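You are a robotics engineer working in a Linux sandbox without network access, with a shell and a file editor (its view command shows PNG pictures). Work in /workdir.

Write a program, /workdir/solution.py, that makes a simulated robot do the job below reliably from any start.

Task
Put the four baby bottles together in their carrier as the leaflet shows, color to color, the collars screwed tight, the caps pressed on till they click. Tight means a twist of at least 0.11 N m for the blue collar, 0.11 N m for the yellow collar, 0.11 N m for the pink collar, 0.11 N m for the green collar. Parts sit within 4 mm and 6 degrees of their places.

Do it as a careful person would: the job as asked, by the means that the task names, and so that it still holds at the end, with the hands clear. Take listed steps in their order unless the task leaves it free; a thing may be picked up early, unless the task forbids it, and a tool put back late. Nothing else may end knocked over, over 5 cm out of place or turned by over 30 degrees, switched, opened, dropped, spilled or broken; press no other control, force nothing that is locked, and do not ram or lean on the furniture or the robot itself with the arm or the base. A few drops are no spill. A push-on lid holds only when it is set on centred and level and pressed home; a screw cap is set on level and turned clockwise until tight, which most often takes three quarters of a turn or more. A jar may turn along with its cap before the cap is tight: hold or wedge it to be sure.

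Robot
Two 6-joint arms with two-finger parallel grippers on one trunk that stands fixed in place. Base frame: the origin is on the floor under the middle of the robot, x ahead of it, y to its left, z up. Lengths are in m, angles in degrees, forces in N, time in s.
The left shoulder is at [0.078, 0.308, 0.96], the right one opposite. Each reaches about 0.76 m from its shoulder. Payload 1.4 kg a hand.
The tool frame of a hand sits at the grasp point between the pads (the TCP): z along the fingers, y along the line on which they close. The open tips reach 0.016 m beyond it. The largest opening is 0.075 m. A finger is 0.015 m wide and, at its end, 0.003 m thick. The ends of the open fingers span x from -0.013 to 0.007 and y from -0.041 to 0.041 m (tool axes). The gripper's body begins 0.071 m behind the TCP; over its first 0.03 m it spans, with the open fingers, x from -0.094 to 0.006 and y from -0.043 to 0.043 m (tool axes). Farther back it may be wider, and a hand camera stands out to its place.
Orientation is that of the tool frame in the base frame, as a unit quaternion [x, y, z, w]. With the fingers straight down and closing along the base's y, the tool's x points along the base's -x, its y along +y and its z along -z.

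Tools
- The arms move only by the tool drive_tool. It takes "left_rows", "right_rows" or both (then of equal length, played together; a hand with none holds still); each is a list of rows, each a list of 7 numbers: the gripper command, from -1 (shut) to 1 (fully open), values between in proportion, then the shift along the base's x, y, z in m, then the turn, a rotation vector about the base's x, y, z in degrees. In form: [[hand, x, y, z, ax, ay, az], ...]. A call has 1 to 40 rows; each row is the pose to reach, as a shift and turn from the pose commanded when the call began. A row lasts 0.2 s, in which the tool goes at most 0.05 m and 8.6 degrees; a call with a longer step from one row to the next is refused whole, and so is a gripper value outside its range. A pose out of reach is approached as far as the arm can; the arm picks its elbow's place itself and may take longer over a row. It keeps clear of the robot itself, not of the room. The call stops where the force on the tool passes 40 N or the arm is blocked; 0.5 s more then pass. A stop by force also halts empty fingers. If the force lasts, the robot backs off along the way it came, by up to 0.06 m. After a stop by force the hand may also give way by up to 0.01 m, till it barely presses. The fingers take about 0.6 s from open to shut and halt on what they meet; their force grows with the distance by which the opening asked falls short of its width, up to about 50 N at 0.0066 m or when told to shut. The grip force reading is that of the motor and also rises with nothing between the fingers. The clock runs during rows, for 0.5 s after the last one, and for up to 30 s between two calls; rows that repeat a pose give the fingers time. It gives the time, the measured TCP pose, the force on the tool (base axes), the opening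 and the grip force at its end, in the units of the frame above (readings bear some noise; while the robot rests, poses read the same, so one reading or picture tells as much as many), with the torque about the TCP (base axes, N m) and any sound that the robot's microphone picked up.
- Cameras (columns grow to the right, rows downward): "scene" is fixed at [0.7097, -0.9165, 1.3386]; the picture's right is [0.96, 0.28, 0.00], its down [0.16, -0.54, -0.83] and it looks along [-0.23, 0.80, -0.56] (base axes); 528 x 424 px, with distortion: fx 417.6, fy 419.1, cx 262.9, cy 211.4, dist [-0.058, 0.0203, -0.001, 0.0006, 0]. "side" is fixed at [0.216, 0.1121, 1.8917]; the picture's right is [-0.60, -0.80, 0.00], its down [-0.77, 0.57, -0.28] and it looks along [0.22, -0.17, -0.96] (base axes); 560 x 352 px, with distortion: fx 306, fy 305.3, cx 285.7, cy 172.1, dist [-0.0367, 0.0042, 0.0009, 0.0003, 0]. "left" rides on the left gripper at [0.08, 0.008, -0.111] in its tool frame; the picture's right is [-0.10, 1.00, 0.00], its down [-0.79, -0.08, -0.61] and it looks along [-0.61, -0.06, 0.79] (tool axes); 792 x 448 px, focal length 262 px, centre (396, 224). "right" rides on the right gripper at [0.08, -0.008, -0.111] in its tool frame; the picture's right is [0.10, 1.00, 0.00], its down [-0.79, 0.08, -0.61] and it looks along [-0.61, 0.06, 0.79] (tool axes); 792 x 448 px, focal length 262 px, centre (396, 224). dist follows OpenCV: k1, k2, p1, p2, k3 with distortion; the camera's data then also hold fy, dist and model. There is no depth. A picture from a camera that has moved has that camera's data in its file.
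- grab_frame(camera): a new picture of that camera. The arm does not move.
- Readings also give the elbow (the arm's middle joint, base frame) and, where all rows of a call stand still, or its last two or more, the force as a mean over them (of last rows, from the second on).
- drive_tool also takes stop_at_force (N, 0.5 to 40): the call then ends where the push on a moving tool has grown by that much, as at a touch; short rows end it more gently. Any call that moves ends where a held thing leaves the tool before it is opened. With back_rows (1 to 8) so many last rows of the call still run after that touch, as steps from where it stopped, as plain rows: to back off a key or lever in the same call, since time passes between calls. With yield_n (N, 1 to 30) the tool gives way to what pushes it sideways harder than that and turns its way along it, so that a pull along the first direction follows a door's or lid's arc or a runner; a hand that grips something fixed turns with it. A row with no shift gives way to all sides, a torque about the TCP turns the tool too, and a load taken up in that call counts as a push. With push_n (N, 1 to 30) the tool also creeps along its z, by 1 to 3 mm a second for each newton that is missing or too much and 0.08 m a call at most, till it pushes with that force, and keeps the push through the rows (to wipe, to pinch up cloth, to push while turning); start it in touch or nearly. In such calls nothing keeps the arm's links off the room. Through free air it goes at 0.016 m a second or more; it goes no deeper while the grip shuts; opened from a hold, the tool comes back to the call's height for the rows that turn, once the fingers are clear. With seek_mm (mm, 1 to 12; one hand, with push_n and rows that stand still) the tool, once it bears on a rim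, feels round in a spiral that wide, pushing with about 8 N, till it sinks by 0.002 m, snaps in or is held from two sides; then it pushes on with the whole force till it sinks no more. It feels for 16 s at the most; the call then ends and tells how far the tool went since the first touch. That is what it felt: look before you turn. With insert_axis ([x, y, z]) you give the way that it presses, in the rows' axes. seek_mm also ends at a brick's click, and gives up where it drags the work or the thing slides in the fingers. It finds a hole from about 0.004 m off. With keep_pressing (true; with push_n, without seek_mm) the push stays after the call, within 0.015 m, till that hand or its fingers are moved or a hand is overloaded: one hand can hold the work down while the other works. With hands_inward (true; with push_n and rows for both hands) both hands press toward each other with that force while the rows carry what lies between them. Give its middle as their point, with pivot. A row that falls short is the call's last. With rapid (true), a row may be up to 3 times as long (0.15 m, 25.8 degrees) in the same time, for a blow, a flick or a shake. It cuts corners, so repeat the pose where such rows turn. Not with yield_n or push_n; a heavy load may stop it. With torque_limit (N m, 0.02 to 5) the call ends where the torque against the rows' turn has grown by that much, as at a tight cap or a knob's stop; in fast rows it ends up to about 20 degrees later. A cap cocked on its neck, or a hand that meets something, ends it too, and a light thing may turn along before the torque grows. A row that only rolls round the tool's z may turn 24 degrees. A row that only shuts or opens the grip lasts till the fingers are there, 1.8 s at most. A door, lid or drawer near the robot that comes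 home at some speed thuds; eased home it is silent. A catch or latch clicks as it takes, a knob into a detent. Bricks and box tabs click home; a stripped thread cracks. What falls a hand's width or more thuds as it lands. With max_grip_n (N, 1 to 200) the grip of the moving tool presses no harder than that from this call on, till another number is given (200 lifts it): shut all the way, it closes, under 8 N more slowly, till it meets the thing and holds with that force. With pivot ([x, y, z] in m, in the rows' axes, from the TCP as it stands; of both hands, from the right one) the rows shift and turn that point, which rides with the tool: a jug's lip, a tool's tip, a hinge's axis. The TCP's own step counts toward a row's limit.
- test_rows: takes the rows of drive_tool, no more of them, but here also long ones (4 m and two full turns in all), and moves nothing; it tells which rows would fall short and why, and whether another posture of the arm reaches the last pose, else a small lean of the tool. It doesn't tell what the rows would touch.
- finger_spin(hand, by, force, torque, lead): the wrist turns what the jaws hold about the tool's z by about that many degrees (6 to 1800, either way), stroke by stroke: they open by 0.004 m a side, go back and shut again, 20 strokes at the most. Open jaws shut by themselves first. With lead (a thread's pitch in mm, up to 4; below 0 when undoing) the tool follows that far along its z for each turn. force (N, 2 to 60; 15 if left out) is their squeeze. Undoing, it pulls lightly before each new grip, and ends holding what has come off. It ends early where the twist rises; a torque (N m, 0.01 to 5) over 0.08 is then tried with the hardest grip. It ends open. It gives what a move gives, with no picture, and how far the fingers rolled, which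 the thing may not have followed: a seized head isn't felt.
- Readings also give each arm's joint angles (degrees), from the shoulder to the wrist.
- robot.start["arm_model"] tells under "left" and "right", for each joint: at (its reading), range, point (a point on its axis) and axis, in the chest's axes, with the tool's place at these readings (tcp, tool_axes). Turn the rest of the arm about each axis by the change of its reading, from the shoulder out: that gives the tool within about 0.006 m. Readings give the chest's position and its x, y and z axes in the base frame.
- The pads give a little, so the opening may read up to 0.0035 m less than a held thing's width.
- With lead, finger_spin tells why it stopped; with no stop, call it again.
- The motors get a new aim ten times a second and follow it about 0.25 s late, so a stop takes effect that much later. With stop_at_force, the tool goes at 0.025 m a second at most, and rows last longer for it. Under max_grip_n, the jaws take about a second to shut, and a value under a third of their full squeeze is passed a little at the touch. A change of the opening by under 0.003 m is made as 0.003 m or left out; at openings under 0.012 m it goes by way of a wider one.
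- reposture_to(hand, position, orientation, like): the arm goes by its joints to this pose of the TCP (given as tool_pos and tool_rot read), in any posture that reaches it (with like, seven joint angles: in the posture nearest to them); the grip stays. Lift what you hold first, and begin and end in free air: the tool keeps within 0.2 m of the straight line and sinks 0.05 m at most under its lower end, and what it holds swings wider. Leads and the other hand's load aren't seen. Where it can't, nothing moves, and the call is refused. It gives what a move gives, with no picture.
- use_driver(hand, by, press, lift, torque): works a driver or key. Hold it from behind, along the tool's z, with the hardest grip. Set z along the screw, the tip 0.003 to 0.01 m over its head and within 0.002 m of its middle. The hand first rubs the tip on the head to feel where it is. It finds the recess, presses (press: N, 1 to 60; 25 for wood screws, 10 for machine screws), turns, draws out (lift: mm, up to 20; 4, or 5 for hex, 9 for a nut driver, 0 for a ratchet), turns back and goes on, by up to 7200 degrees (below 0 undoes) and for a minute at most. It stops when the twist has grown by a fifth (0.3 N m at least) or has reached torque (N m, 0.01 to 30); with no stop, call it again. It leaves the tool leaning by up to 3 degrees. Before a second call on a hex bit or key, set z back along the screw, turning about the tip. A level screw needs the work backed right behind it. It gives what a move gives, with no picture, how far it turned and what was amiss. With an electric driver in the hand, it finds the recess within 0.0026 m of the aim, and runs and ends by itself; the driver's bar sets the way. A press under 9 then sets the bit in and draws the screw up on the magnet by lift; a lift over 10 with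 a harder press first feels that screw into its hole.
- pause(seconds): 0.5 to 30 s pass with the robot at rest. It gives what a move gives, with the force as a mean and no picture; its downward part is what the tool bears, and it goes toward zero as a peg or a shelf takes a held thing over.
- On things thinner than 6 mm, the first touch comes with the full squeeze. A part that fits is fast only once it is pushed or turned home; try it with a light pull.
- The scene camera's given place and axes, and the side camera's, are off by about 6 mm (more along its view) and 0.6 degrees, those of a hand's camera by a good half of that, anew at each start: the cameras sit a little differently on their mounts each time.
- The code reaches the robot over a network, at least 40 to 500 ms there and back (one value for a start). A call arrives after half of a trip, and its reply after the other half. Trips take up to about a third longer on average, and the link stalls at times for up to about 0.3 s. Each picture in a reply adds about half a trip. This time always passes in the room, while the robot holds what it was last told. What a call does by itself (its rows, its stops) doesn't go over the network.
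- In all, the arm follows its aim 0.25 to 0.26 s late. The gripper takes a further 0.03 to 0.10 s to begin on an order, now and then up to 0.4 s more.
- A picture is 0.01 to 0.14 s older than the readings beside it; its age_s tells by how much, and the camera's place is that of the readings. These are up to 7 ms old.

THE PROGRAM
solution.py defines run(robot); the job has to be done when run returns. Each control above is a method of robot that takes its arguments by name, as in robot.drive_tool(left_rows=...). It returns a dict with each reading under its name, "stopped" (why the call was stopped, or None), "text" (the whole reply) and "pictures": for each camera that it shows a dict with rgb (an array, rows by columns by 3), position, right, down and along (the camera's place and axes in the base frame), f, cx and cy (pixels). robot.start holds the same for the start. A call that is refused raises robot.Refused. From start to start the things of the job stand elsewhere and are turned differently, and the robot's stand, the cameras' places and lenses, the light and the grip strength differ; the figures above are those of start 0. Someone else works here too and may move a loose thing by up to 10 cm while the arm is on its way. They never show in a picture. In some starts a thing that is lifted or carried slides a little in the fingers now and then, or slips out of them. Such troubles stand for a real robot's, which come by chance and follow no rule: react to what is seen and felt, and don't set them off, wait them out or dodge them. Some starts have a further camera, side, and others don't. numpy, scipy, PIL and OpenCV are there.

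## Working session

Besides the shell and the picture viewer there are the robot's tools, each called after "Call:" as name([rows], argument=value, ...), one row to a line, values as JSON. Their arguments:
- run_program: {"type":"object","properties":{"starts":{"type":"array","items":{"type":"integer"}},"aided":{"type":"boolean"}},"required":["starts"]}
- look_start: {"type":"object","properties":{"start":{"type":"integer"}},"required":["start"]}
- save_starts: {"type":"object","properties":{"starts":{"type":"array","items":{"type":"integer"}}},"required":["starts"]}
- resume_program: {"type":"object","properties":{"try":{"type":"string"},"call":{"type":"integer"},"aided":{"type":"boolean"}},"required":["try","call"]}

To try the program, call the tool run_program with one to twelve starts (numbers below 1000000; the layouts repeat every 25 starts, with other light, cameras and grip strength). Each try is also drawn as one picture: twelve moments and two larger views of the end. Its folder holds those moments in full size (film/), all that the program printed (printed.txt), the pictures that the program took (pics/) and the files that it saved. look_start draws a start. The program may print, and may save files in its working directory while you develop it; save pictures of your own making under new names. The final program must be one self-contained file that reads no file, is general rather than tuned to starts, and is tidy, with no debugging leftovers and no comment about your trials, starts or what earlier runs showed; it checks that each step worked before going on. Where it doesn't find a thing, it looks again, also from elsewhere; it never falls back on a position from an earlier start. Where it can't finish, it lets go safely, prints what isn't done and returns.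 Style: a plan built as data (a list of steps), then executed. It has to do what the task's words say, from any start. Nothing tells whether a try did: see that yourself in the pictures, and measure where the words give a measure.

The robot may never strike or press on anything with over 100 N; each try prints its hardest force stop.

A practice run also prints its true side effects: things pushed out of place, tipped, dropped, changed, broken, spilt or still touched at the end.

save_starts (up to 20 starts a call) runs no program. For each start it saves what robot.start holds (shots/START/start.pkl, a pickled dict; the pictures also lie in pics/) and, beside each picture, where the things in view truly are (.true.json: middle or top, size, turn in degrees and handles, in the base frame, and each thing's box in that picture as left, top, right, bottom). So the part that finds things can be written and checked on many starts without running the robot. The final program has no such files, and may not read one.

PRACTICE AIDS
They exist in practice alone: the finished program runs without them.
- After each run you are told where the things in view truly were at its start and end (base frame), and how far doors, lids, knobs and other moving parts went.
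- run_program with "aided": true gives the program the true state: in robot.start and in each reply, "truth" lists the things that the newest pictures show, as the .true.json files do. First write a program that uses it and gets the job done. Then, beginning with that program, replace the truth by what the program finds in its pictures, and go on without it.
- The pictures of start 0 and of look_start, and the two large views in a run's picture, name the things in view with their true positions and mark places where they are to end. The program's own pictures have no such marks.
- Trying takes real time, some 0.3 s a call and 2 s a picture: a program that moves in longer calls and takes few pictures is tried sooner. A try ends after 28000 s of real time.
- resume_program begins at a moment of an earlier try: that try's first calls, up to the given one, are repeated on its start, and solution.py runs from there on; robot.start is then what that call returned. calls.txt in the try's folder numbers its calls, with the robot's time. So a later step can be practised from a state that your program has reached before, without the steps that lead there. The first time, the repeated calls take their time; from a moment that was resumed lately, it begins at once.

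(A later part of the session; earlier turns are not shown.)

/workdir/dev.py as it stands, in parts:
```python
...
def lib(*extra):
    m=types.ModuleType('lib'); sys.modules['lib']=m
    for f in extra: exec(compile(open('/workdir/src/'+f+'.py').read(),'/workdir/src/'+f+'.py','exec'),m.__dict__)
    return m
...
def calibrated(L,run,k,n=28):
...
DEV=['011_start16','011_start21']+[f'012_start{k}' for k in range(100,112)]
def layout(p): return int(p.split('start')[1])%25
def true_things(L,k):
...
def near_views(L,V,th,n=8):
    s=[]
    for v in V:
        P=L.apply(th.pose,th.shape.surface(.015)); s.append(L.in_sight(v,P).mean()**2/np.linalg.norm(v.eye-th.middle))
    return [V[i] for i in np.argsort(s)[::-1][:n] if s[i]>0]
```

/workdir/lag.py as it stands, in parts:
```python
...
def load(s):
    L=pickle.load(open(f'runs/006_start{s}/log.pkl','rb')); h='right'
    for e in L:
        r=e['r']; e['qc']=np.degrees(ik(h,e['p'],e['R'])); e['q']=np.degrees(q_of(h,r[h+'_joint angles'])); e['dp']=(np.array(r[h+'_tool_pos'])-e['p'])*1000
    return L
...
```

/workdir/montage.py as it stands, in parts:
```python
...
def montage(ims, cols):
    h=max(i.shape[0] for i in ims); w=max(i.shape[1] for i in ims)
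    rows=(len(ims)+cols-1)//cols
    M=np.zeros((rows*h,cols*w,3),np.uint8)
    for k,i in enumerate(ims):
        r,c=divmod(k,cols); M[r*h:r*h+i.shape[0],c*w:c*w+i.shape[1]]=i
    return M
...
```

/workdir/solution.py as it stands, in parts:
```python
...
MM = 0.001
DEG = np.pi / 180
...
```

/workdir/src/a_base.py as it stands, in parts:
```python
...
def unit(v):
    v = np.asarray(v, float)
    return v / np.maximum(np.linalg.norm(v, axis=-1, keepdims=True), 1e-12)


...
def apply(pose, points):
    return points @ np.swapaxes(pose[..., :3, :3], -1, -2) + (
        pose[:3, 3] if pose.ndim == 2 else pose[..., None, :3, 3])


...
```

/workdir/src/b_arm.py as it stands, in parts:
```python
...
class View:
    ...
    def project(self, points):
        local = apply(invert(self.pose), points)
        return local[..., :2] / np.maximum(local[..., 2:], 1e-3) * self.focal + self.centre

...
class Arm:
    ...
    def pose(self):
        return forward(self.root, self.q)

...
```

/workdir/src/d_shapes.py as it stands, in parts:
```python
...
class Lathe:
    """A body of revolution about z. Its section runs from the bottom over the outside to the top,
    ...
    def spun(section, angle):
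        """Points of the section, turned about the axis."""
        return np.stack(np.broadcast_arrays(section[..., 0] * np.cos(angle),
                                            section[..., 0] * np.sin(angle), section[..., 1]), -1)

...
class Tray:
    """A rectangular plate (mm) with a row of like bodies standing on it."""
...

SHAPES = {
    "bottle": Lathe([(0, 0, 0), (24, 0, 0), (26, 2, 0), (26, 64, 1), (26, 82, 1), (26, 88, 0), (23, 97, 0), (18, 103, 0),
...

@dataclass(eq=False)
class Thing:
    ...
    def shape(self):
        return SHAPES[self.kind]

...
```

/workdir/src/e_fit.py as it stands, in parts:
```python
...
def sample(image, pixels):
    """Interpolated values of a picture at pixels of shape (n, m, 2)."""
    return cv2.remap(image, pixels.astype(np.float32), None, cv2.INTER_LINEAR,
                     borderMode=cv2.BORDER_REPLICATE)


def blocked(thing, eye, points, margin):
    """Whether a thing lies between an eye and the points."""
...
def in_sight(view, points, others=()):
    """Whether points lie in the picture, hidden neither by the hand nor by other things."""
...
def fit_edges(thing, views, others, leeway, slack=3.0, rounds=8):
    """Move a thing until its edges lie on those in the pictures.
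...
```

View /workdir/start0/pics/000_scene.png

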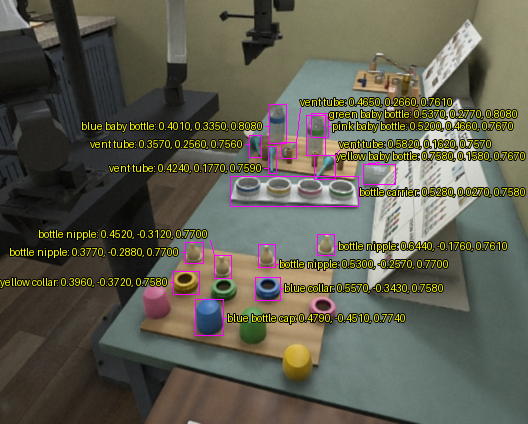

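```bash
cd /workdir && cat truth.py t12.py t13.py montage.py showlog.py; ls shots | head -40; python truth.py 2>/dev/null | head -60
```

```text
import json,glob,numpy as np
def truth(i):
    out=[]
    for f in sorted(glob.glob(f'shots/{i}/pics/*.true.json')):
        for t in json.load(open(f))['things']:
            if not any(o['name']==t['name'] and np.allclose(o['centre'],t['centre'],atol=1e-4) for o in out): out.append(t)
    return out
if __name__=='__main__':
  for i in range(25):
    T=truth(i)
    print('---',i,len(T))
    print('; '.join(f"{t['name'].replace('baby ','').replace('bottle ','')} {t['centre'][0]:.2f},{t['centre'][1]:.2f},{t['centre'][2]:.3f} y{t['yaw']:.0f} t{t['tilt']}" for t in sorted(T,key=lambda t:t['name'].split()[-1])))
from dev import *
L=lib('a_base','b_arm','debug','c_calib','d_shapes','e_fit'); from lib import *
from montage import montage
SEC={
"bottle":[(0,0,0),(24,0,0),(26,3,1),(26,67.5,1),(26,86.5,1),(26,91,0),(23.5,97,0),(18.3,103,0),(18.3,118,1),(15.7,118,1),(15.7,103,0),(24,88,0),(24,3,0),(0,3,0)],
"tube":[(0,0,0),(3.5,0,1),(3.5,68,0),(8,80,0),(13.5,92,0),(14,99,0),(18,99,1),(18,101.5,1),(9.5,101.5,0),(9.5,112,1),(8,114,1),(0,114,0)],
"nipple":[(0,0,0),(17.5,0,1),(17.5,2.5,1),(13.2,2.5,1),(13.5,10,0),(12.3,17,0),(9,24,0),(5,28,0),(5.5,38,0),(4,42,0),(0,42,0)],
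"collar":[(19,0,1),(24,0,1),(24,12.5,0),(22,13,0),(22,16.5,0),(21,19,1),(14.2,19,1),(14.2,17,0),(19,17,0)],
"cap":[(22,0,1),(23.6,0,1),(23,20,0),(21.8,40,0),(20.3,46,0),(17.8,50,1),(0,50,0),(0,48,0),(19,46,0)],
"carrier":[(27.5,0,0),(32,0,0),(32,15,1),(32,25,1),(32,28,1),(30,30,0),(27.5,27,1)]}
def setshape(k):
    if k=='carrier': SHAPES[k]=Tray((330,90,6),Lathe(SEC[k]),[(x,0,6) for x in(-120,-40,40,120)])
    else: SHAPES[k]=Lathe(SEC[k])
for k in SEC: SEC[k]=np.array(SEC[k],float); setshape(k)
items=[]
for p in DEV[:9]:
    k=layout(p); A,V,X=calibrated(L,p,k); T=true_things(L,k); V=[v for i,v in enumerate(V) if i<28 or 'c' in v.cache['e']]; U=[o for o in T if o.t['tilt']==0]
    for th in U:
        if th.kind=='nipple' and th.middle[0]<.38 and '011' in p: continue
        vs=[v for v in near_views(L,V,th,10) if np.linalg.norm(v.eye-th.middle)<(.3 if th.kind!='carrier' else .35)]
        if len(vs)>1: items.append((th,vs,U,th.pose[2,3]))
    for v in V: v.cache.pop('e')
for it in range(6):
    N={k:[np.eye(2*len(SEC[k]))*30.,np.zeros(2*len(SEC[k])),[],[]] for k in SEC}; wl=np.zeros((4,2,2))
    for th,vs,U,z in items:
        th.pose[2,3]=z; f=fit_edges(th,vs,U,[5*MM]*2+[.1*MM]+[.03*DEG]*2+[2*DEG],2,4); th.pose=f.pose; N[th.kind][2].append(f.support); N[th.kind][3].append(f.pose[2,3]-z)
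        if f.support<.3: continue
        S=th.shape.body if th.kind=='carrier' else th.shape; n=len(S.corners)
        for v in vs:
            P,D=visible_contour(v,th,U); Q=P
            if th.kind=='carrier':
                w=np.abs(P[:,None,0]-th.shape.places[:,0]).argmin(1); Q=P-th.shape.places[w]; keep=Q[:,2]>.001; P,D,Q,w=P[keep],D[keep],Q[keep],w[keep]
            if not len(P): continue
            flat,sl=pixel_sensitivity(v.pose,apply(th.pose,P)); sl=sl@th.pose[:3,:3]; ac=unit(np.einsum('nij,nj->ni',sl,D))[:,::-1]*[1,-1]
            off,c=edge_offsets(v,flat*v.focal+v.centre,ac,1.3); b=np.einsum('ni,nij->nj',ac,sl)*v.focal*MM; wt=c**2/(c**2+.06**2)/(1+(off/.8)**2)
            rh=np.c_[np.hypot(Q[:,0],Q[:,1]),Q[:,2]]; st=np.roll(S.corners,-1,0)-S.corners; o=rh[:,None]-S.corners; t=np.clip((o*st).sum(-1)/(st**2).sum(-1),0,1); j=np.linalg.norm(o-t[...,None]*st,axis=-1).argmin(1); i=np.arange(len(j)); t=t[i,j]
            g=np.c_[(b[:,:2]*unit(Q[:,:2])).sum(1),b[:,2]]; J=np.zeros((len(j),n,2)); J[i,j]+=g*(1-t)[:,None]; J[i,(j+1)%n]+=g*t[:,None]; J=J.reshape(len(j),-1)
            N[th.kind][0]+=(J.T*wt)@J; N[th.kind][1]+=J.T@(wt*off)
            if th.kind=='carrier': np.add.at(wl,w,np.stack([b[:,:2]*(wt*off)[:,None],b[:,:2]**2*wt[:,None]],1))
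    for k in SEC:
        d=np.linalg.solve(N[k][0],N[k][1]).reshape(-1,2); d[SEC[k][:,0]==0]=0; SEC[k][:,:2]+=1.3*d; setshape(k)
    print({k:(len(N[k][2]),round(float(np.mean(N[k][2])),3),round(float(np.mean(N[k][3])*1e3),2)) for k in SEC},(wl[:,0]/wl[:,1]).ravel())
for k in SEC: print(k,[(round(float(a),1),round(float(b),1),int(c)) for a,b,c in SEC[k]])
ims=[]
for k in SEC:
    c=sorted([(np.linalg.norm(v.eye-th.middle)+(1-in_sight(v,apply(th.pose,th.shape.surface(.02))).mean())*(k!='carrier'),i,j) for i,(th,vs,U,z) in enumerate(items) if th.kind==k for j,v in enumerate(vs)])
    for _,i,j in c[:3:2]:
        th,vs,U,z=items[i]; ims.append(overlay(vs[j],[th],th.middle,min(th.shape.reach*1.1,.085),390,U))
cv2.imwrite('tmp/a.png',montage(ims,4))
from dev import *
L=lib('a_base','b_arm','debug','c_calib','d_shapes','e_fit'); from lib import *
from montage import montage
def top(V,T,z,lo,hi,s,step=10,best=6):
    a,b=np.meshgrid(np.arange(lo[0],hi[0],1/s),np.arange(lo[1],hi[1],1/s)); P=apply(T,np.stack([a,b,0*a+z],-1).reshape(-1,3)/1000); st=[];ws=[]
    for v in V:
        u=v.project(P).reshape(a.shape+(2,)); m=sample(1-own_hand_mask(v,4),u)*(u>2).all(-1)*(u<[789,445]).all(-1); d=np.linalg.norm(P-v.eye,axis=1)
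        ws.append(np.float32(m*(((v.eye[2]-P[:,2])/d)**2/d**4).reshape(a.shape))); st.append(sample(v.rgb,u))
    W=np.array(ws); im=(sum(i*w[...,None] for i,w in zip(st,W))/(W.sum(0)[...,None]+1e-9))[...,::-1].astype(np.uint8).copy(); o=im.copy()
    for x in range(-400,900,step):
        cv2.line(o,(int((x-lo[0])*s),0),(int((x-lo[0])*s),9999),(0,255,255),1); cv2.line(o,(0,int((x-lo[1])*s)),(9999,int((x-lo[1])*s)),(0,255,255),1)
    im=cv2.addWeighted(im,.85,o,.15,0)
    for x in range(-400,900,step*2):
        cv2.putText(im,str(x),(int((x-lo[0])*s),10),0,.35,(0,0,255),1); cv2.putText(im,str(x),(0,int((x-lo[1])*s)),0,.35,(0,0,255),1)
    return im
p='011_start16'; A,V,X=calibrated(L,p,16); T=true_things(L,16); c=[t for t in T if t.kind=='carrier'][0]; c.pose=nudged(c.pose,[-.0007,-.0004,0])
W=V[:28]+V[62:66]
ims=[top(W,c.pose,z,(-172,-52),(20,52),4) for z in(4,6,9,36)]
a=montage(ims,2); b=np.hstack([top(V[:28],shift(0,0,.74),z,(230,150),(614,470),2,20) for z in (9,54)])
cv2.imwrite('tmp/a.png',np.vstack([a,b]))
import sys, cv2, numpy as np
def montage(ims, cols):
    h=max(i.shape[0] for i in ims); w=max(i.shape[1] for i in ims)
    rows=(len(ims)+cols-1)//cols
    M=np.zeros((rows*h,cols*w,3),np.uint8)
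    for k,i in enumerate(ims):
        r,c=divmod(k,cols); M[r*h:r*h+i.shape[0],c*w:c*w+i.shape[1]]=i
    return M
if __name__=='__main__':
    out=sys.argv[1]; cols=int(sys.argv[2]); sc=float(sys.argv[3])
    ims=[]
    for f in sys.argv[4:]:
        i=cv2.imread(f); i=cv2.resize(i,None,fx=sc,fy=sc,interpolation=cv2.INTER_CUBIC if sc>1 else cv2.INTER_AREA)
        cv2.putText(i,f[-28:],(3,12),0,0.4,(0,255,255),1); ims.append(i)
    cv2.imwrite(out,montage(ims,cols))
import cv2,pickle,sys
from montage import montage
L=pickle.load(open(sys.argv[1],'rb'))
ims=[]
for k in map(int,sys.argv[3:]):
    rgb=L[k]['rgb'] if 'rgb' in L[k] else L[k]['pic']['rgb']
    i=cv2.rotate(rgb[...,::-1].copy(),cv2.ROTATE_180); cv2.putText(i,str(k),(5,20),0,0.7,(0,255,255),2); ims.append(i)
cv2.imwrite(sys.argv[2],montage(ims,2))
0
1
10
11
12
13
14
15
16
17
18
19
2
20
21
22
23
24
3
4
5
6
7
8
9
--- 0 16
blue bottle 0.40,0.34,0.808 y-90 t0; yellow bottle 0.76,0.16,0.767 y90 t90; pink bottle 0.52,0.47,0.767 y179 t90; green bottle 0.54,0.28,0.808 y-91 t0; blue cap 0.48,-0.45,0.774 y92 t0; carrier 0.53,0.03,0.758 y11 t0; blue collar 0.56,-0.34,0.758 y-174 t0; yellow collar 0.40,-0.37,0.758 y92 t0; nipple 0.38,-0.29,0.770 y158 t0; nipple 0.45,-0.31,0.770 y-179 t0; nipple 0.53,-0.26,0.770 y77 t0; nipple 0.64,-0.18,0.761 y90 t0; vent tube 0.47,0.27,0.761 y4 t82; vent tube 0.58,0.16,0.757 y162 t77; vent tube 0.42,0.18,0.759 y-161 t80; vent tube 0.36,0.26,0.756 y-156 t87
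--- 1 16
blue bottle 0.28,0.31,0.808 y179 t0; yellow bottle 0.66,0.25,0.767 y-89 t90; pink bottle 0.49,0.48,0.767 y176 t90; green bottle 0.38,0.27,0.808 y-65 t0; blue cap 0.34,-0.51,0.765 y89 t0; carrier 0.42,-0.02,0.758 y171 t0; blue collar 0.47,-0.28,0.758 y-102 t0; yellow collar 0.27,-0.40,0.758 y-97 t0; nipple 0.24,-0.26,0.766 y-176 t21; nipple 0.36,-0.26,0.770 y-63 t0; nipple 0.30,-0.28,0.770 y-175 t0; nipple 0.59,-0.27,0.767 y116 t26; vent tube 0.22,0.17,0.752 y173 t82; vent tube 0.42,0.16,0.756 y7 t87; vent tube 0.39,0.39,0.757 y15 t77; vent tube 0.50,0.21,0.761 y9 t82
--- 2 16
blue bottle 0.26,0.45,0.808 y-113 t0; yellow bottle 0.32,0.26,0.808 y36 t0; pink bottle 0.40,0.44,0.808 y-83 t0; green bottle 0.30,0.37,0.808 y-168 t0; blue cap 0.32,-0.40,0.770 y0 t15; carrier 0.34,0.05,0.758 y-157 t0; blue collar 0.42,-0.25,0.758 y87 t0; yellow collar 0.24,-0.27,0.758 y90 t0; nipple 0.24,-0.18,0.770 y90 t0; nipple 0.32,-0.17,0.770 y144 t0; nipple 0.41,-0.18,0.770 y90 t0; nipple 0.49,-0.20,0.770 y-162 t0; vent tube 0.23,0.30,0.806 y92 t0; vent tube 0.22,0.38,0.761 y-18 t82; vent tube 0.33,0.51,0.757 y-16 t77; vent tube 0.42,0.32,0.761 y16 t82
--- 3 16
blue bottle 0.43,0.57,0.766 y-179 t90; yellow bottle 0.73,0.36,0.766 y112 t90; pink bottle 0.51,0.43,0.808 y176 t0; green bottle 0.47,0.33,0.808 y-129 t0; blue cap 0.47,-0.38,0.774 y-78 t0; carrier 0.49,0.08,0.758 y-25 t0; blue collar 0.56,-0.27,0.758 y90 t0; yellow collar 0.36,-0.26,0.758 y-51 t0; nipple 0.43,-0.17,0.770 y-125 t0; nipple 0.50,-0.16,0.770 y-6 t0; nipple 0.56,-0.18,0.770 y90 t0; nipple 0.66,-0.15,0.770 y18 t0; vent tube 0.34,0.24,0.752 y72 t82; vent tube 0.37,0.36,0.756 y101 t77; vent tube 0.62,0.22,0.756 y133 t87; vent tube 0.43,0.23,0.756 y-127 t87
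--- 4 16
blue bottle 0.39,0.49,0.767 y-4 t90; yellow bottle 0.52,0.27,0.808 y-95 t0; pink bottle 0.45,0.47,0.766 y176 t90; green bottle 0.36,0.27,0.808 y82 t0; blue cap 0.38,-0.45,0.774 y90 t0; carrier 0.41,-0.05,0.758 y20 t0; blue collar 0.45,-0.35,0.758 y25 t0; yellow collar 0.28,-0.32,0.758 y-55 t0; nipple 0.28,-0.26,0.770 y-169 t0; nipple 0.46,-0.51,0.761 y104 t0; nipple 0.46,-0.28,0.770 y90 t0; nipple 0.54,-0.20,0.761 y67 t0; vent tube 0.28,0.28,0.756 y-82 t87; vent tube 0.34,0.15,0.756 y-156 t87; vent tube 0.46,0.17,0.759 y129 t80; vent tube 0.55,0.18,0.759 y-60 t79
--- 5 16
blue bottle 0.28,0.56,0.808 y175 t0; yellow bottle 0.47,0.46,0.808 y-92 t0; pink bottle 0.37,0.67,0.766 y5 t90; green bottle 0.39,0.48,0.808 y-164 t0; blue cap 0.31,-0.29,0.774 y179 t0; carrier 0.36,0.16,0.758 y-21 t0; blue collar 0.49,-0.24,0.758 y-74 t0; yellow collar 0.23,-0.20,0.758 y104 t0; nipple 0.24,-0.08,0.770 y40 t0; nipple 0.32,-0.09,0.770 y-28 t0; nipple 0.40,-0.11,0.770 y8 t0; nipple 0.52,-0.08,0.770 y144 t0; vent tube 0.27,0.41,0.761 y-98 t82; vent tube 0.37,0.39,0.761 y-159 t82; vent tube 0.22,0.47,0.756 y-82 t87; vent tube 0.32,0.49,0.761 y-34 t82
--- 6 16
blue bottle 0.37,0.46,0.767 y-1 t90; yellow bottle 0.63,0.23,0.808 y97 t0; pink bottle 0.49,0.37,0.808 y148 t0; green bottle 0.51,0.27,0.808 y99 t0; blue cap 0.47,-0.48,0.774 y-5 t0; carrier 0.51,-0.04,0.758 y-152 t0; blue collar 0.56,-0.36,0.758 y90 t0; yellow collar 0.37,-0.35,0.758 y-153 t0; nipple 0.62,-0.50,0.765 y165 t17; nipple 0.34,-0.25,0.766 y-167 t21; nipple 0.54,-0.31,0.770 y64 t0; nipple 0.68,-0.25,0.766 y70 t23; vent tube 0.33,0.24,0.753 y98 t73; vent tube 0.47,0.14,0.756 y142 t87; vent tube 0.55,0.18,0.759 y153 t80; vent tube 0.45,0.25,0.761 y-161 t82
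--- 7 16
blue bottle 0.28,0.31,0.808 y67 t0; yellow bottle 0.49,0.21,0.808 y-171 t0; pink bottle 0.39,0.43,0.766 y4 t90; green bottle 0.41,0.26,0.808 y69 t0; blue cap 0.38,-0.56,0.765 y-19 t0; carrier 0.40,-0.10,0.758 y-78 t0; blue collar 0.46,-0.35,0.758 y-46 t0; yellow collar 0.25,-0.39,0.756 y-94 t17; nipple 0.31,-0.37,0.770 y-174 t0; nipple 0.38,-0.30,0.770 y96 t0; nipple 0.36,-0.49,0.770 y147 t0; nipple 0.58,-0.30,0.766 y20 t23; vent tube 0.26,0.18,0.757 y101 t77; vent tube 0.45,0.11,0.759 y-123 t80; vent tube 0.58,0.09,0.752 y-63 t82; vent tube 0.34,0.25,0.761 y31 t82
--- 8 16
blue bottle 0.26,0.45,0.808 y-161 t0; yellow bottle 0.56,0.34,0.808 y-29 t0; pink bottle 0.41,0.55,0.808 y73 t0; green bottle 0.37,0.46,0.808 y-103 t0; blue cap 0.37,-0.28,0.774 y-173 t0; carrier 0.39,0.12,0.758 y45 t0; blue collar 0.49,-0.25,0.758 y144 t0; yellow collar 0.29,-0.21,0.758 y90 t0; nipple 0.28,-0.10,0.770 y-108 t0; nipple 0.38,-0.13,0.770 y90 t0; nipple 0.53,-0.33,0.770 y176 t0; nipple 0.49,-0.13,0.770 y89 t0; vent tube 0.25,0.30,0.752 y-128 t82; vent tube 0.32,0.55,0.756 y-164 t87; vent tube 0.43,0.34,0.761 y102 t82; vent tube 0.44,0.43,0.761 y-144 t82
--- 9 16
blue bottle 0.27,0.48,0.808 y-158 t0; yellow bottle 0.56,0.41,0.808 y-25 t0; pink bottle 0.42,0.62,0.766 y3 t90; green bottle 0.40,0.46,0.808 y3 t0; blue cap 0.38,-0.36,0.770 y-8 t13; carrier 0.41,0.11,0.758 y-164 t0; blue collar 0.27,-0.28,0.758 y85 t0; yellow collar 0.29,-0.21,0.758 y90 t0; nipple 0.29,-0.13,0.770 y90 t0; nipple 0.40,-0.14,0.770 y154 t0; nipple 0.46,-0.13,0.770 y90 t0; nipple 0.55,-0.11,0.770 y134 t0; vent tube 0.46,0.39,0.761 y-88 t82; vent tube 0.38,0.35,0.806 y90 t0; vent tube 0.29,0.40,0.759 y-100 t83; vent tube 0.60,0.30,0.752 y-36 t82
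--- 10 16
blue bottle 0.32,0.49,0.808 y61 t0; yellow bottle 0.70,0.41,0.767 y-86 t90; pink bottle 0.48,0.49,0.808 y13 t0; green bottle 0.43,0.41,0.808 y-66 t0; blue cap 0.43,-0.27,0.774 y145 t0; carrier 0.48,0.16,0.758 y-179 t0; blue collar 0.51,-0.21,0.758 y90 t0; yellow collar 0.34,-0.21,0.758 y90 t0; nipple 0.31,-0.15,0.770 y64 t0; nipple 0.49,-0.37,0.761 y-73 t0; nipple 0.39,-0.11,0.770 y112 t0; nipple 0.68,-0.17,0.761 y126 t0; vent tube 0.51,0.40,0.761 y-141 t82; vent tube 0.32,0.31,0.756 y-112 t87; vent tube 0.39,0.30,0.757 y164 t77; vent tube 0.61,0.23,0.752 y48 t82
--- 11 16
blue bottle 0.35,0.28,0.808 y31 t0; yellow bottle 0.61,0.21,0.808 y81 t0; pink bottle 0.48,0.30,0.808 y-9 t0; green bottle 0.38,0.19,0.808 y-39 t0; blue cap 0.43,-0.49,0.774 y91 t0; carrier 0.49,-0.02,0.758 y0 t0; blue collar 0.51,-0.41,0.758 y91 t0; yellow collar 0.34,-0.41,0.758 y91 t0; nipple 0.31,-0.32,0.770 y-2 t0; nipple 0.43,-0.34,0.770 y167 t0; nipple 0.50,-0.33,0.770 y91 t0; nipple 0.60,-0.20,0.761 y87 t0; vent tube 0.39,0.09,0.756 y-130 t77; vent tube 0.52,0.10,0.757 y120 t77; vent tube 0.52,0.21,0.761 y63 t82; vent tube 0.61,0.11,0.758 y161 t79
--- 12 16
blue bottle 0.35,0.51,0.808 y-141 t0; yellow bottle 0.67,0.43,0.767 y89 t90; pink bottle 0.46,0.50,0.808 y-80 t0; green bottle 0.38,0.41,0.808 y-65 t0; blue cap 0.41,-0.29,0.774 y-81 t0; carrier 0.44,0.10,0.758 y-90 t0; blue collar 0.47,-0.22,0.758 y93 t0; yellow collar 0.31,-0.23,0.758 y93 t0; nipple 0.32,-0.12,0.770 y-55 t0; nipple 0.39,-0.14,0.770 y93 t0; nipple 0.47,-0.14,0.770 y93 t0; nipple 0.53,0.02,0.761 y164 t0; vent tube 0.49,0.31,0.756 y-36 t87; vent tube 0.39,0.30,0.757 y-123 t77; vent tube 0.45,0.42,0.761 y47 t82; vent tube 0.28,0.44,0.761 y-19 t82
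--- 13 16
blue bottle 0.27,0.47,0.808 y113 t0; yellow bottle 0.57,0.36,0.808 y43 t0; pink bottle 0.39,0.39,0.808 y42 t0; green bottle 0.32,0.57,0.767 y-177 t90; blue cap 0.35,-0.41,0.770 y-5 t12; carrier 0.49,0.05,0.758 y89 t0; blue collar 0.46,-0.41,0.749 y89 t0; yellow collar 0.30,-0.24,0.758 y152 t0; nipple 0.25,-0.41,0.761 y-83 t0; nipple 0.40,-0.18,0.770 y55 t0; nipple 0.31,-0.16,0.770 y95 t0; nipple 0.51,-0.15,0.770 y45 t0; vent tube 0.56,0.26,0.755 y160 t86; vent tube 0.36,0.30,0.761 y118 t82; vent tube 0.24,0.37,0.757 y124 t77; vent tube 0.47,0.30,0.760 y179 t81
--- 14 16
blue bottle 0.22,0.32,0.808 y58 t0; yellow bottle 0.43,0.21,0.808 y-131 t0; pink bottle 0.38,0.32,0.808 y-12 t0; green bottle 0.30,0.24,0.808 y-102 t0; blue cap 0.33,-0.50,0.774 y90 t0; carrier 0.36,-0.09,0.758 y3 t0; blue collar 0.41,-0.41,0.758 y90 t0; yellow collar 0.20,-0.42,0.757 y-45 t20; nipple 0.24,-0.33,0.770 y90 t0; nipple 0.31,-0.34,0.770 y-123 t0; nipple 0.38,-0.32,0.770 y-61 t0; nipple 0.46,-0.28,0.766 y75 t18; vent tube 0.30,0.11,0.756 y-27 t87; vent tube 0.35,0.11,0.756 y6 t87; vent tube 0.21,0.24,0.756 y-85 t87; vent tube 0.49,0.14,0.806 y89 t0
--- 15 16
blue bottle 0.28,0.41,0.808 y25 t0; yellow bottle 0.52,0.34,0.808 y-93 t0; pink bottle 0.43,0.42,0.808 y31 t0; green bottle 0.36,0.31,0.808 y-172 t0; blue cap 0.37,-0.34,0.774 y88 t0; carrier 0.40,0.01,0.758 y-18 t0; blue collar 0.45,-0.26,0.758 y88 t0; yellow collar 0.29,-0.26,0.758 y88 t0; nipple 0.24,-0.18,0.767 y-153 t30; nipple 0.38,-0.16,0.770 y-22 t0; nipple 0.54,-0.42,0.761 y31 t0; nipple 0.58,-0.18,0.767 y34 t30; vent tube 0.26,0.29,0.757 y114 t77; vent tube 0.26,0.15,0.752 y45 t82; vent tube 0.45,0.33,0.761 y-176 t82; vent tube 0.37,0.38,0.761 y-100 t82
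--- 16 16
blue bottle 0.30,0.53,0.766 y178 t90; yellow bottle 0.52,0.32,0.808 y-95 t0; pink bottle 0.46,0.40,0.808 y-80 t0; green bottle 0.40,0.31,0.808 y-141 t0; blue cap 0.41,-0.39,0.774 y104 t0; carrier 0.40,0.07,0.758 y2 t0; blue collar 0.47,-0.33,0.758 y3 t0; yellow collar 0.26,-0.33,0.756 y145 t18; nipple 0.33,-0.25,0.770 y81 t0; nipple 0.25,-0.23,0.766 y93 t24; nipple 0.47,-0.23,0.770 y91 t0; nipple 0.56,-0.10,0.761 y125 t0; vent tube 0.26,0.30,0.756 y30 t77; vent tube 0.38,0.24,0.806 y90 t0; vent tube 0.43,0.22,0.756 y-5 t87; vent tube 0.51,0.21,0.761 y75 t82
--- 17 16
blue bottle 0.24,0.38,0.808 y85 t0; yellow bottle 0.48,0.37,0.808 y-97 t0; pink bottle 0.35,0.46,0.808 y-87 t0; green bottle 0.24,0.46,0.808 y-9 t0; blue cap 0.33,-0.35,0.774 y90 t0; carrier 0.33,0.09,0.758 y-155 t0; blue collar 0.42,-0.30,0.758 y50 t0; yellow collar 0.20,-0.25,0.757 y-1 t20; nipple 0.31,-0.15,0.770 y-5 t0; nipple 0.32,-0.21,0.770 y101 t0; nipple 0.41,-0.18,0.770 y90 t0; nipple 0.49,-0.07,0.761 y-91 t0; vent tube 0.41,0.41,0.761 y-3 t82; vent tube 0.38,0.24,0.756 y-157 t87; vent tube 0.21,0.30,0.757 y122 t77; vent tube 0.52,0.27,0.756 y115 t87
--- 18 16
blue bottle 0.28,0.58,0.766 y0 t90; yellow bottle 0.52,0.36,0.808 y-95 t0; pink bottle 0.45,0.43,0.808 y5 t0; green bottle 0.27,0.36,0.808 y29 t0; blue cap 0.34,-0.38,0.774 y-100 t0; carrier 0.42,0.00,0.758 y-168 t0; blue collar 0.46,-0.27,0.758 y90 t0; yellow collar 0.25,-0.28,0.756 y134 t18; nipple 0.33,-0.16,0.770 y-2 t0; nipple 0.43,-0.19,0.770 y68 t0; nipple 0.47,-0.41,0.761 y-179 t0; nipple 0.72,-0.23,0.761 y-44 t0; vent tube 0.47,0.26,0.756 y-170 t87; vent tube 0.31,0.26,0.756 y-19 t87; vent tube 0.41,0.23,0.756 y-140 t87; vent tube 0.38,0.37,0.761 y-101 t82
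--- 19 16
blue bottle 0.38,0.22,0.808 y-46 t0; yellow bottle 0.64,0.21,0.808 y125 t0; pink bottle 0.56,0.30,0.808 y-80 t0; green bottle 0.47,0.42,0.767 y-179 t90; blue cap 0.46,-0.49,0.774 y91 t0; carrier 0.52,-0.10,0.758 y-95 t0; blue collar 0.54,-0.41,0.758 y91 t0; yellow collar 0.37,-0.43,0.758 y-17 t0; nipple 0.35,-0.35,0.770 y19 t0; nipple 0.42,-0.32,0.770 y95 t0; nipple 0.54,-0.33,0.770 y91 t0; nipple 0.70,-0.35,0.761 y89 t0; vent tube 0.38,0.34,0.756 y-168 t87; vent tube 0.48,0.12,0.761 y-106 t82; vent tube 0.34,0.09,0.757 y158 t77; vent tube 0.71,0.09,0.752 y25 t82
--- 20 16
blue bottle 0.24,0.35,0.808 y36 t0; yellow bottle 0.61,0.33,0.767 y-85 t90; pink bottle 0.41,0.42,0.808 y-77 t0; green bottle 0.42,0.31,0.808 y44 t0; blue cap 0.29,-0.41,0.770 y-33 t13; carrier 0.35,0.00,0.758 y-168 t0; blue collar 0.45,-0.27,0.758 y-6 t0; yellow collar 0.24,-0.27,0.758 y90 t0; nipple 0.26,-0.18,0.770 y-93 t0; nipple 0.34,-0.15,0.770 y115 t0; nipple 0.38,-0.26,0.770 y-173 t0; nipple 0.45,-0.20,0.770 y-175 t0; vent tube 0.22,0.23,0.756 y-104 t87; vent tube 0.33,0.26,0.806 y93 t0; vent tube 0.32,0.43,0.758 y-19 t79; vent tube 0.21,0.47,0.757 y57 t77
--- 21 16
blue bottle 0.39,0.33,0.808 y114 t0; yellow bottle 0.61,0.37,0.808 y8 t0; pink bottle 0.48,0.58,0.767 y-180 t90; green bottle 0.51,0.36,0.808 y6 t0; blue cap 0.42,-0.36,0.774 y94 t0; carrier 0.48,0.04,0.758 y-7 t0; blue collar 0.49,-0.28,0.758 y94 t0; yellow collar 0.33,-0.29,0.758 y94 t0; nipple 0.31,-0.19,0.770 y-94 t0; nipple 0.38,-0.19,0.770 y-31 t0; nipple 0.46,-0.17,0.770 y-79 t0; nipple 0.62,-0.09,0.761 y42 t0; vent tube 0.30,0.18,0.752 y-76 t82; vent tube 0.32,0.37,0.756 y-47 t87; vent tube 0.39,0.41,0.761 y-126 t82; vent tube 0.53,0.26,0.756 y3 t87
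--- 22 16
blue bottle 0.35,0.38,0.808 y78 t0; yellow bottle 0.57,0.27,0.808 y-96 t0; pink bottle 0.48,0.48,0.767 y174 t90; green bottle 0.45,0.29,0.808 y118 t0; blue cap 0.47,-0.45,0.774 y112 t0; carrier 0.47,-0.08,0.758 y151 t0; blue collar 0.51,-0.36,0.758 y90 t0; yellow collar 0.34,-0.36,0.758 y90 t0; nipple 0.37,-0.31,0.770 y90 t0; nipple 0.42,-0.28,0.770 y90 t0; nipple 0.53,-0.52,0.761 y-86 t0; nipple 0.64,-0.27,0.766 y86 t24; vent tube 0.64,0.17,0.757 y-84 t77; vent tube 0.35,0.26,0.761 y-57 t82; vent tube 0.47,0.17,0.756 y174 t87; vent tube 0.58,0.19,0.806 y89 t0
--- 23 16
blue bottle 0.22,0.39,0.808 y-23 t0; yellow bottle 0.60,0.25,0.766 y90 t90; pink bottle 0.42,0.49,0.767 y-13 t90; green bottle 0.32,0.38,0.776 y-102 t90; blue cap 0.32,-0.47,0.774 y-4 t0; carrier 0.38,-0.02,0.758 y-139 t0; blue collar 0.41,-0.36,0.758 y88 t0; yellow collar 0.20,-0.35,0.757 y63 t19; nipple 0.29,-0.26,0.770 y-43 t0; nipple 0.35,-0.29,0.770 y-15 t0; nipple 0.49,-0.51,0.761 y-99 t0; nipple 0.52,-0.22,0.765 y-83 t16; vent tube 0.54,0.78,0.752 y-44 t82; vent tube 0.31,0.20,0.806 y88 t0; vent tube 0.40,0.24,0.761 y97 t82; vent tube 0.50,0.18,0.757 y-73 t77
--- 24 16
blue bottle 0.42,0.42,0.767 y174 t90; yellow bottle 0.60,0.10,0.808 y37 t0; pink bottle 0.51,0.41,0.767 y176 t90; green bottle 0.42,0.18,0.808 y165 t0; blue cap 0.42,-0.50,0.774 y91 t0; carrier 0.46,-0.07,0.758 y-162 t0; blue collar 0.63,-0.47,0.756 y99 t17; yellow collar 0.31,-0.41,0.758 y-49 t0; nipple 0.34,-0.33,0.770 y91 t0; nipple 0.42,-0.33,0.770 y91 t0; nipple 0.50,-0.30,0.770 y143 t0; nipple 0.60,-0.20,0.761 y170 t0; vent tube 0.31,0.07,0.752 y88 t82; vent tube 0.30,0.26,0.757 y75 t77; vent tube 0.42,0.26,0.761 y94 t82; vent tube 0.51,0.23,0.761 y-14 t82
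```

```bash
cd /workdir && cat > t14.py <<'EOF'
from dev import *
L=lib('a_base','b_arm','debug','c_calib','d_shapes','e_fit'); from lib import *
from montage import montage
ims=[]
for p in DEV[:12]:
    A,V,X=calibrated(L,p,layout(p)); v=V[0] if len(ims)%2==0 else V[14]
    ims.append(cv2.resize(cv2.rotate(v.rgb[...,::-1].copy(),cv2.ROTATE_180),None,fx=.66,fy=.66,interpolation=cv2.INTER_AREA))
cv2.imwrite('tmp/a.png',montage(ims,3))
EOF
OMP_NUM_THREADS=1 python t14.py; python -c "
import json;print(json.dumps(json.load(open('shots/11/pics/000_scene.true.json')))[:1500])"
```

```text
{"time_s": 0.0, "things": [{"name": "bottle carrier", "centre": [0.486, -0.023, 0.758], "size": [0.33, 0.09, 0.036], "yaw": 0.0, "tilt": 0, "foot_top_z": [0.74, 0.776], "box": [257, 191, 406, 247]}, {"name": "blue baby bottle", "centre": [0.354, 0.284, 0.808], "size": [0.052, 0.053, 0.118], "yaw": 31.0, "tilt": 0, "foot_top_z": [0.749, 0.867], "box": [316, 127, 337, 169]}, {"name": "vent tube", "centre": [0.385, 0.093, 0.756], "size": [0.036, 0.036, 0.114], "yaw": -130.0, "tilt": 77, "foot_top_z": [0.723, 0.79], "box": [296, 174, 319, 199]}, {"name": "bottle nipple", "centre": [0.31, -0.321, 0.77], "size": [0.035, 0.035, 0.042], "yaw": -2.0, "tilt": 0, "foot_top_z": [0.749, 0.791], "box": [178, 238, 198, 263]}, {"name": "yellow baby bottle", "centre": [0.609, 0.206, 0.808], "size": [0.052, 0.053, 0.118], "yaw": 81.0, "tilt": 0, "foot_top_z": [0.749, 0.867], "box": [397, 148, 423, 197]}, {"name": "vent tube", "centre": [0.519, 0.095, 0.757], "size": [0.036, 0.036, 0.114], "yaw": 120.0, "tilt": 77, "foot_top_z": [0.726, 0.788], "box": [337, 189, 384, 206]}, {"name": "bottle nipple", "centre": [0.435, -0.341, 0.77], "size": [0.035, 0.035, 0.042], "yaw": 167.0, "tilt": 0, "foot_top_z": [0.749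, 0.791], "box": [228, 261, 248, 288]}, {"name": "pink baby bottle", "centre": [0.477, 0.303, 0.808], "size": [0.052, 0.053, 0.118], "yaw": -9.0, "tilt": 0, "foot_top_z": [0.749, 0.867], "box": [359, 131, 382, 176]}, {"name": "vent tube", "centre": [0.524, 0.21, 0.761], "size": [0.036, 0.036,
```

View /workdir/tmp/a.png

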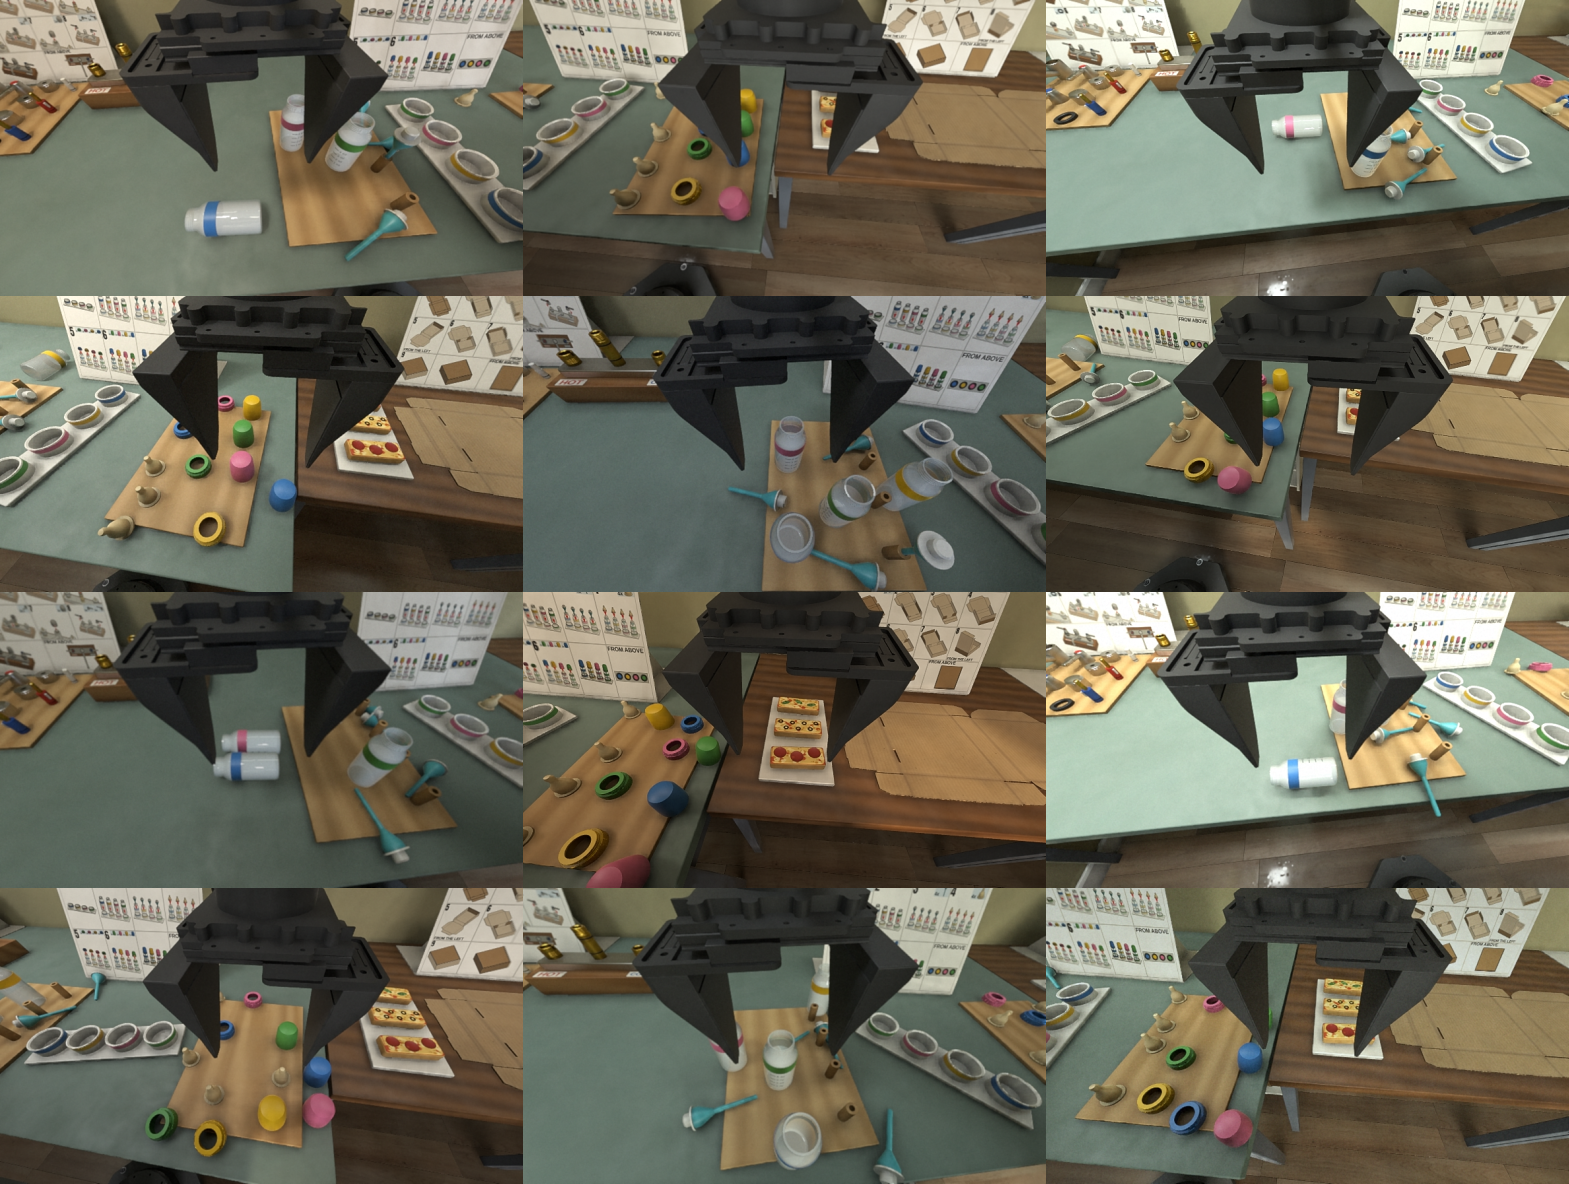

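```bash
cd /workdir && python - <<'EOF'
import re
s=open('src/d_shapes.py').read()
a=s.index('SHAPES = {'); b=s.index('@dataclass(eq=False)')
s=s[:a]+'''WELL = Lathe([(27.5, 0, 0), (31.7, 0, 0), (31.7, 17, 1), (31.7, 27, 1), (31.5, 30, 1), (28.5, 30, 1), (27.5, 27, 0)])
PEG = Lathe([(0, 0, 0), (9, 0, 0), (9, 45, 1), (0, 45, 0)])
SHAPES = {
    "bottle": Lathe([(0, 0, 0), (24.3, 0, 0), (25.9, 1.4, 1), (26.4, 67.6, 1), (26.4, 86.2, 1), (25.7, 90.3, 0),
                     (23.3, 96.4, 0), (18.7, 103.1, 0), (18.5, 117.7, 1), (16.2, 117.7, 1), (16.1, 20, 0), (0, 20, 0)]),
    "tube": Lathe([(0, 0, 0), (3.8, 0, 1), (3.8, 68.3, 0), (8.8, 79.7, 0), (14.3, 91.7, 0), (14.2, 99.2, 0),
                   (18, 99.3, 1), (18.1, 101.6, 1), (9.8, 101.6, 0), (9.8, 111.8, 1), (8, 114, 1), (0, 114, 0)]),
    "nipple": Lathe([(0, 0, 0), (17.5, 0, 1), (17.8, 2.5, 1), (13.7, 2.6, 1), (13.8, 10.2, 0), (12.5, 17.2, 0),
                     (8.3, 23.5, 0), (5.3, 28.4, 0), (5.3, 37.6, 0), (3.4, 41, 0), (0, 42, 0)]),
    "collar": Lathe([(19.5, 0, 1), (24.4, 0, 1), (24.4, 12.2, 0), (21.4, 13.1, 0), (21.7, 17.1, 0), (21.2, 18.8, 1),
                     (14.3, 18.8, 1), (14.3, 17, 0), (19.5, 17, 0)]),
    "cap": Lathe([(22, 0, 1), (23.8, 0, 1), (23, 20, 0), (21.4, 40, 0), (19.3, 45.4, 0), (17.8, 47.6, 1), (0, 50, 0),
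                  (0, 44, 0), (17, 42, 0)]),
    "carrier": Tray((330, 90, 6), WELL, [(x, 0, 6) for x in (-123, -41, 41, 123)]),
}


'''+s[b:]
open('src/d_shapes.py','w').write(s)
EOF
cat > t15.py <<'EOF'
from dev import *
L=lib('a_base','b_arm','debug','c_calib','d_shapes','e_fit'); from lib import *
from truth import truth
COL=['blue','yellow','pink','green']; OUT=[]
for p in DEV:
    k=layout(p); A,V,X=calibrated(L,p,k); V=V[:28]; T=true_things(L,k); U=[o for o in T if o.t['tilt']==0]
    for th in U:
        f=fit_edges(th,near_views(L,V,th,8),U,[4*MM]*3+[.3*DEG]*2+[1*DEG],3,6); th.pose=f.pose; th.s=f.support
    for i,v in enumerate(V):
        def add(name,P,N=None,th=None):
            ok=in_sight(v,P,[o for o in U if o is not th])&(np.linalg.norm(P-v.eye,axis=1)<.55)
            if N is not None: ok&=(unit(v.eye-P)*N).sum(1)>.45
            if th is not None: ok[ok]=~blocked(th,v.eye,P[ok],-.3*MM)
            if ok.any(): OUT.append((p,i,name,sample(v.rgb,v.project(P[ok])[None])[0]))
        g=np.stack(np.meshgrid(np.arange(.22,.7,.02),np.arange(-.5,.8,.02),.74),-1).reshape(-1,3); add('plane',g)
        for th in U:
            if th.s<.35: continue
            def ring(S,lo,hi,off=np.zeros(3),rmin=0):
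                m=(S.skin[:,1]>lo*MM)&(S.skin[:,1]<hi*MM)&(S.normals[S.face].sum(1)>0)&(S.skin[:,0]>rmin*MM); a=np.linspace(0,6.28,16,False)[:,None]
                return apply(th.pose,S.spun(S.skin[m],a).reshape(-1,3)+off),S.spun(S.normals[S.face[m]],a).reshape(-1,3)@th.pose[:3,:3].T,th
            if th.kind=='bottle': add('band '+th.colour,*ring(th.shape,71,83)); add('bottle',*ring(th.shape,8,62)); add('bottle',*ring(th.shape,90,114))
            if th.kind=='tube': add('teal',*ring(th.shape,72,92)); add('boss',*ring(th.shape,101.5,115))
            if th.kind=='nipple': add('nipple',*ring(th.shape,4,36)); add('around',apply(th.pose,Lathe.spun(np.array([.03,0]),np.arange(16)*.39)))
            if th.kind in('cap','collar'): add(th.kind+' '+th.colour,*ring(th.shape,3,50))
            if th.kind=='carrier':
                for c,o in zip(COL,th.shape.places): add('stripe '+c,*ring(WELL,19,25,o))
                add('carrier',apply(th.pose,np.array([(x,y,.006) for x in(-.155,-.082,0,.082,.155) for y in(-.03,.03)])),None,th)
pickle.dump(OUT,open('tmp/colours.pkl','wb'))
EOF
OMP_NUM_THREADS=1 python t15.py; cat > t16.py <<'EOF'
from dev import *
import matplotlib; matplotlib.use('Agg'); import matplotlib.pyplot as plt
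EOF
python t16.py; python - <<'EOF'
import pickle,numpy as np
np.set_printoptions(precision=2,suppress=True,linewidth=200)
O=pickle.load(open('/workdir/tmp/colours.pkl','rb'))
runs=sorted({o[0] for o in O})
for p in runs:
  for h in(0,1):
    s=p[-3:]+'LR'[h]
    for n in('plane','carrier','bottle','nipple','around','cap blue','collar yellow','teal'):
        c=[o[3] for o in O if o[0]==p and o[1]//14==h and o[2]==n]
        s+=f' {n[:4]} '+(','.join('%3d'%x for x in np.median(np.concatenate(c),0)) if c else ' '*11)
    print(s)
EOF
```

```text
t16L plan 102,106, 88 carr 159,150,134 bott 148,148,144 nipp 150,133, 96 arou 104,103, 81 cap              coll             teal  37, 62, 59
t16R plan 104,108, 89 carr 161,157,147 bott 139,141,137 nipp 148,129, 97 arou 139,110, 78 cap   62,104,156 coll             teal  48, 85, 87
t21L plan  91, 98, 81 carr 151,144,133 bott 155,153,145 nipp 138,121, 87 arou  94, 93, 62 cap   36, 61, 85 coll 104, 75, 16 teal            
t21R plan  88, 86, 66 carr 160,154,139 bott 150,149,140 nipp 125,109, 76 arou 104, 93, 66 cap   55, 92,136 coll 136,107, 37 teal            
100L plan 144,159,133 carr 228,234,221 bott 163,165,147 nipp 158,147,104 arou 126,133,114 cap              coll             teal            
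100R plan 153,162,128 carr 251,251,239 bott 192,190,166 nipp 185,164,113 arou 183,169,123 cap   87,142,197 coll 223,184, 57 teal            
101L plan 123,142,130 carr 194,202,200 bott 126,129,123 nipp 136,125, 94 arou 138,113, 79 cap              coll             teal            
101R plan 140,146,120 carr 225,221,206 bott 135,132,111 nipp 138,119, 81 arou 184,151,105 cap   69,115,163 coll 196,159, 59 teal            
102L plan  88, 99, 91 carr 134,134,132 bott 113,117,120 nipp  97, 87, 65 arou  96, 78, 53 cap              coll 100, 79, 19 teal            
102R plan  95,101, 84 carr 141,139,132 bott 136,141,140 nipp 119,103, 76 arou 137,109, 76 cap              coll 162,132, 57 teal  35, 59, 52
103L plan 108,114, 89 carr 185,178,159 bott 126,120,103 nipp 150,131, 91 arou 143,115, 75 cap              coll 124, 96, 23 teal            
103R plan 107,110, 82 carr 187,189,172 bott 128,129,113 nipp 150,133, 91 arou 157,130, 88 cap   65,109,154 coll 170,143, 62 teal            
104L plan  86, 93, 78 carr 124,123,115 bott 124,130,131 nipp 102, 90, 66 arou  74, 78, 53 cap              coll  76, 62, 36 teal            
104R plan  92, 99, 82 carr 148,147,137 bott 130,137,138 nipp 131,121, 92 arou  90, 96, 77 cap   56,101,155 coll 142,114, 49 teal            
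105L plan 110,110, 88 carr 176,163,143 bott 153,148,134 nipp 119, 98, 63 arou 113, 86, 54 cap   40, 62, 82 coll 109, 82, 17 teal            
105R plan  98, 96, 66 carr 173,159,136 bott             nipp 117, 93, 58 arou 140,104, 66 cap   55, 83,110 coll 165,126, 45 teal            
106L plan 172,185,155 carr 255,254,252 bott 177,181,169 nipp 182,160,113 arou 212,174,113 cap              coll 203,163, 44 teal            
106R plan 220,234,184 carr 255,255,255 bott 247,254,243 nipp 244,222,162 arou 254,247,168 cap  129,213,254 coll 255,252,104 teal            
107L plan 112,123,109 carr 170,169,161 bott 140,139,129 nipp 140,125, 91 arou 115, 91, 62 cap              coll             teal            
107R plan 104,110, 93 carr 169,168,159 bott 133,130,119 nipp 126,108, 76 arou 132,105, 74 cap   59, 97,142 coll             teal            
108L plan  92,104, 88 carr 144,147,137 bott 164,169,155 nipp 108, 96, 67 arou 101, 81, 53 cap   34, 58, 78 coll  90, 71, 13 teal            
108R plan  86, 91, 79 carr 127,130,128 bott 154,161,159 nipp 108, 96, 71 arou 117, 98, 73 cap   44, 80,125 coll 133,112, 41 teal            
109L plan 127,135,109 carr 203,197,175 bott 184,179,159 nipp 168,147, 99 arou 138,113, 72 cap              coll 131, 99, 21 teal            
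109R plan 125,132,101 carr 181,186,172 bott             nipp 155,140, 96 arou 163,141, 96 cap              coll 182,157, 67 teal  56, 95, 84
110L plan 101,106, 90 carr 161,158,147 bott 138,138,129 nipp 127,112, 79 arou  86, 91, 65 cap   44, 72,101 coll 115, 88, 21 teal            
110R plan 111,113, 85 carr 177,170,156 bott 129,129,122 nipp 137,118, 83 arou 109,112, 87 cap   63,101,141 coll 179,143, 52 teal            
111L plan  97,108, 92 carr 164,165,156 bott 103,103, 94 nipp 115,103, 74 arou  92, 90, 73 cap              coll             teal            
111R plan 134,158,141 carr 229,250,248 bott 144,159,151 nipp 153,149,112 arou 161,159,127 cap   70,129,196 coll 198,177, 82 teal            Traceback (most recent call last):
  File "/workdir/t16.py", line 2, in <module>
    import matplotlib; matplotlib.use('Agg'); import matplotlib.pyplot as plt
    ^^^^^^^^^^^^^^^^^
ModuleNotFoundError: No module named 'matplotlib'
```

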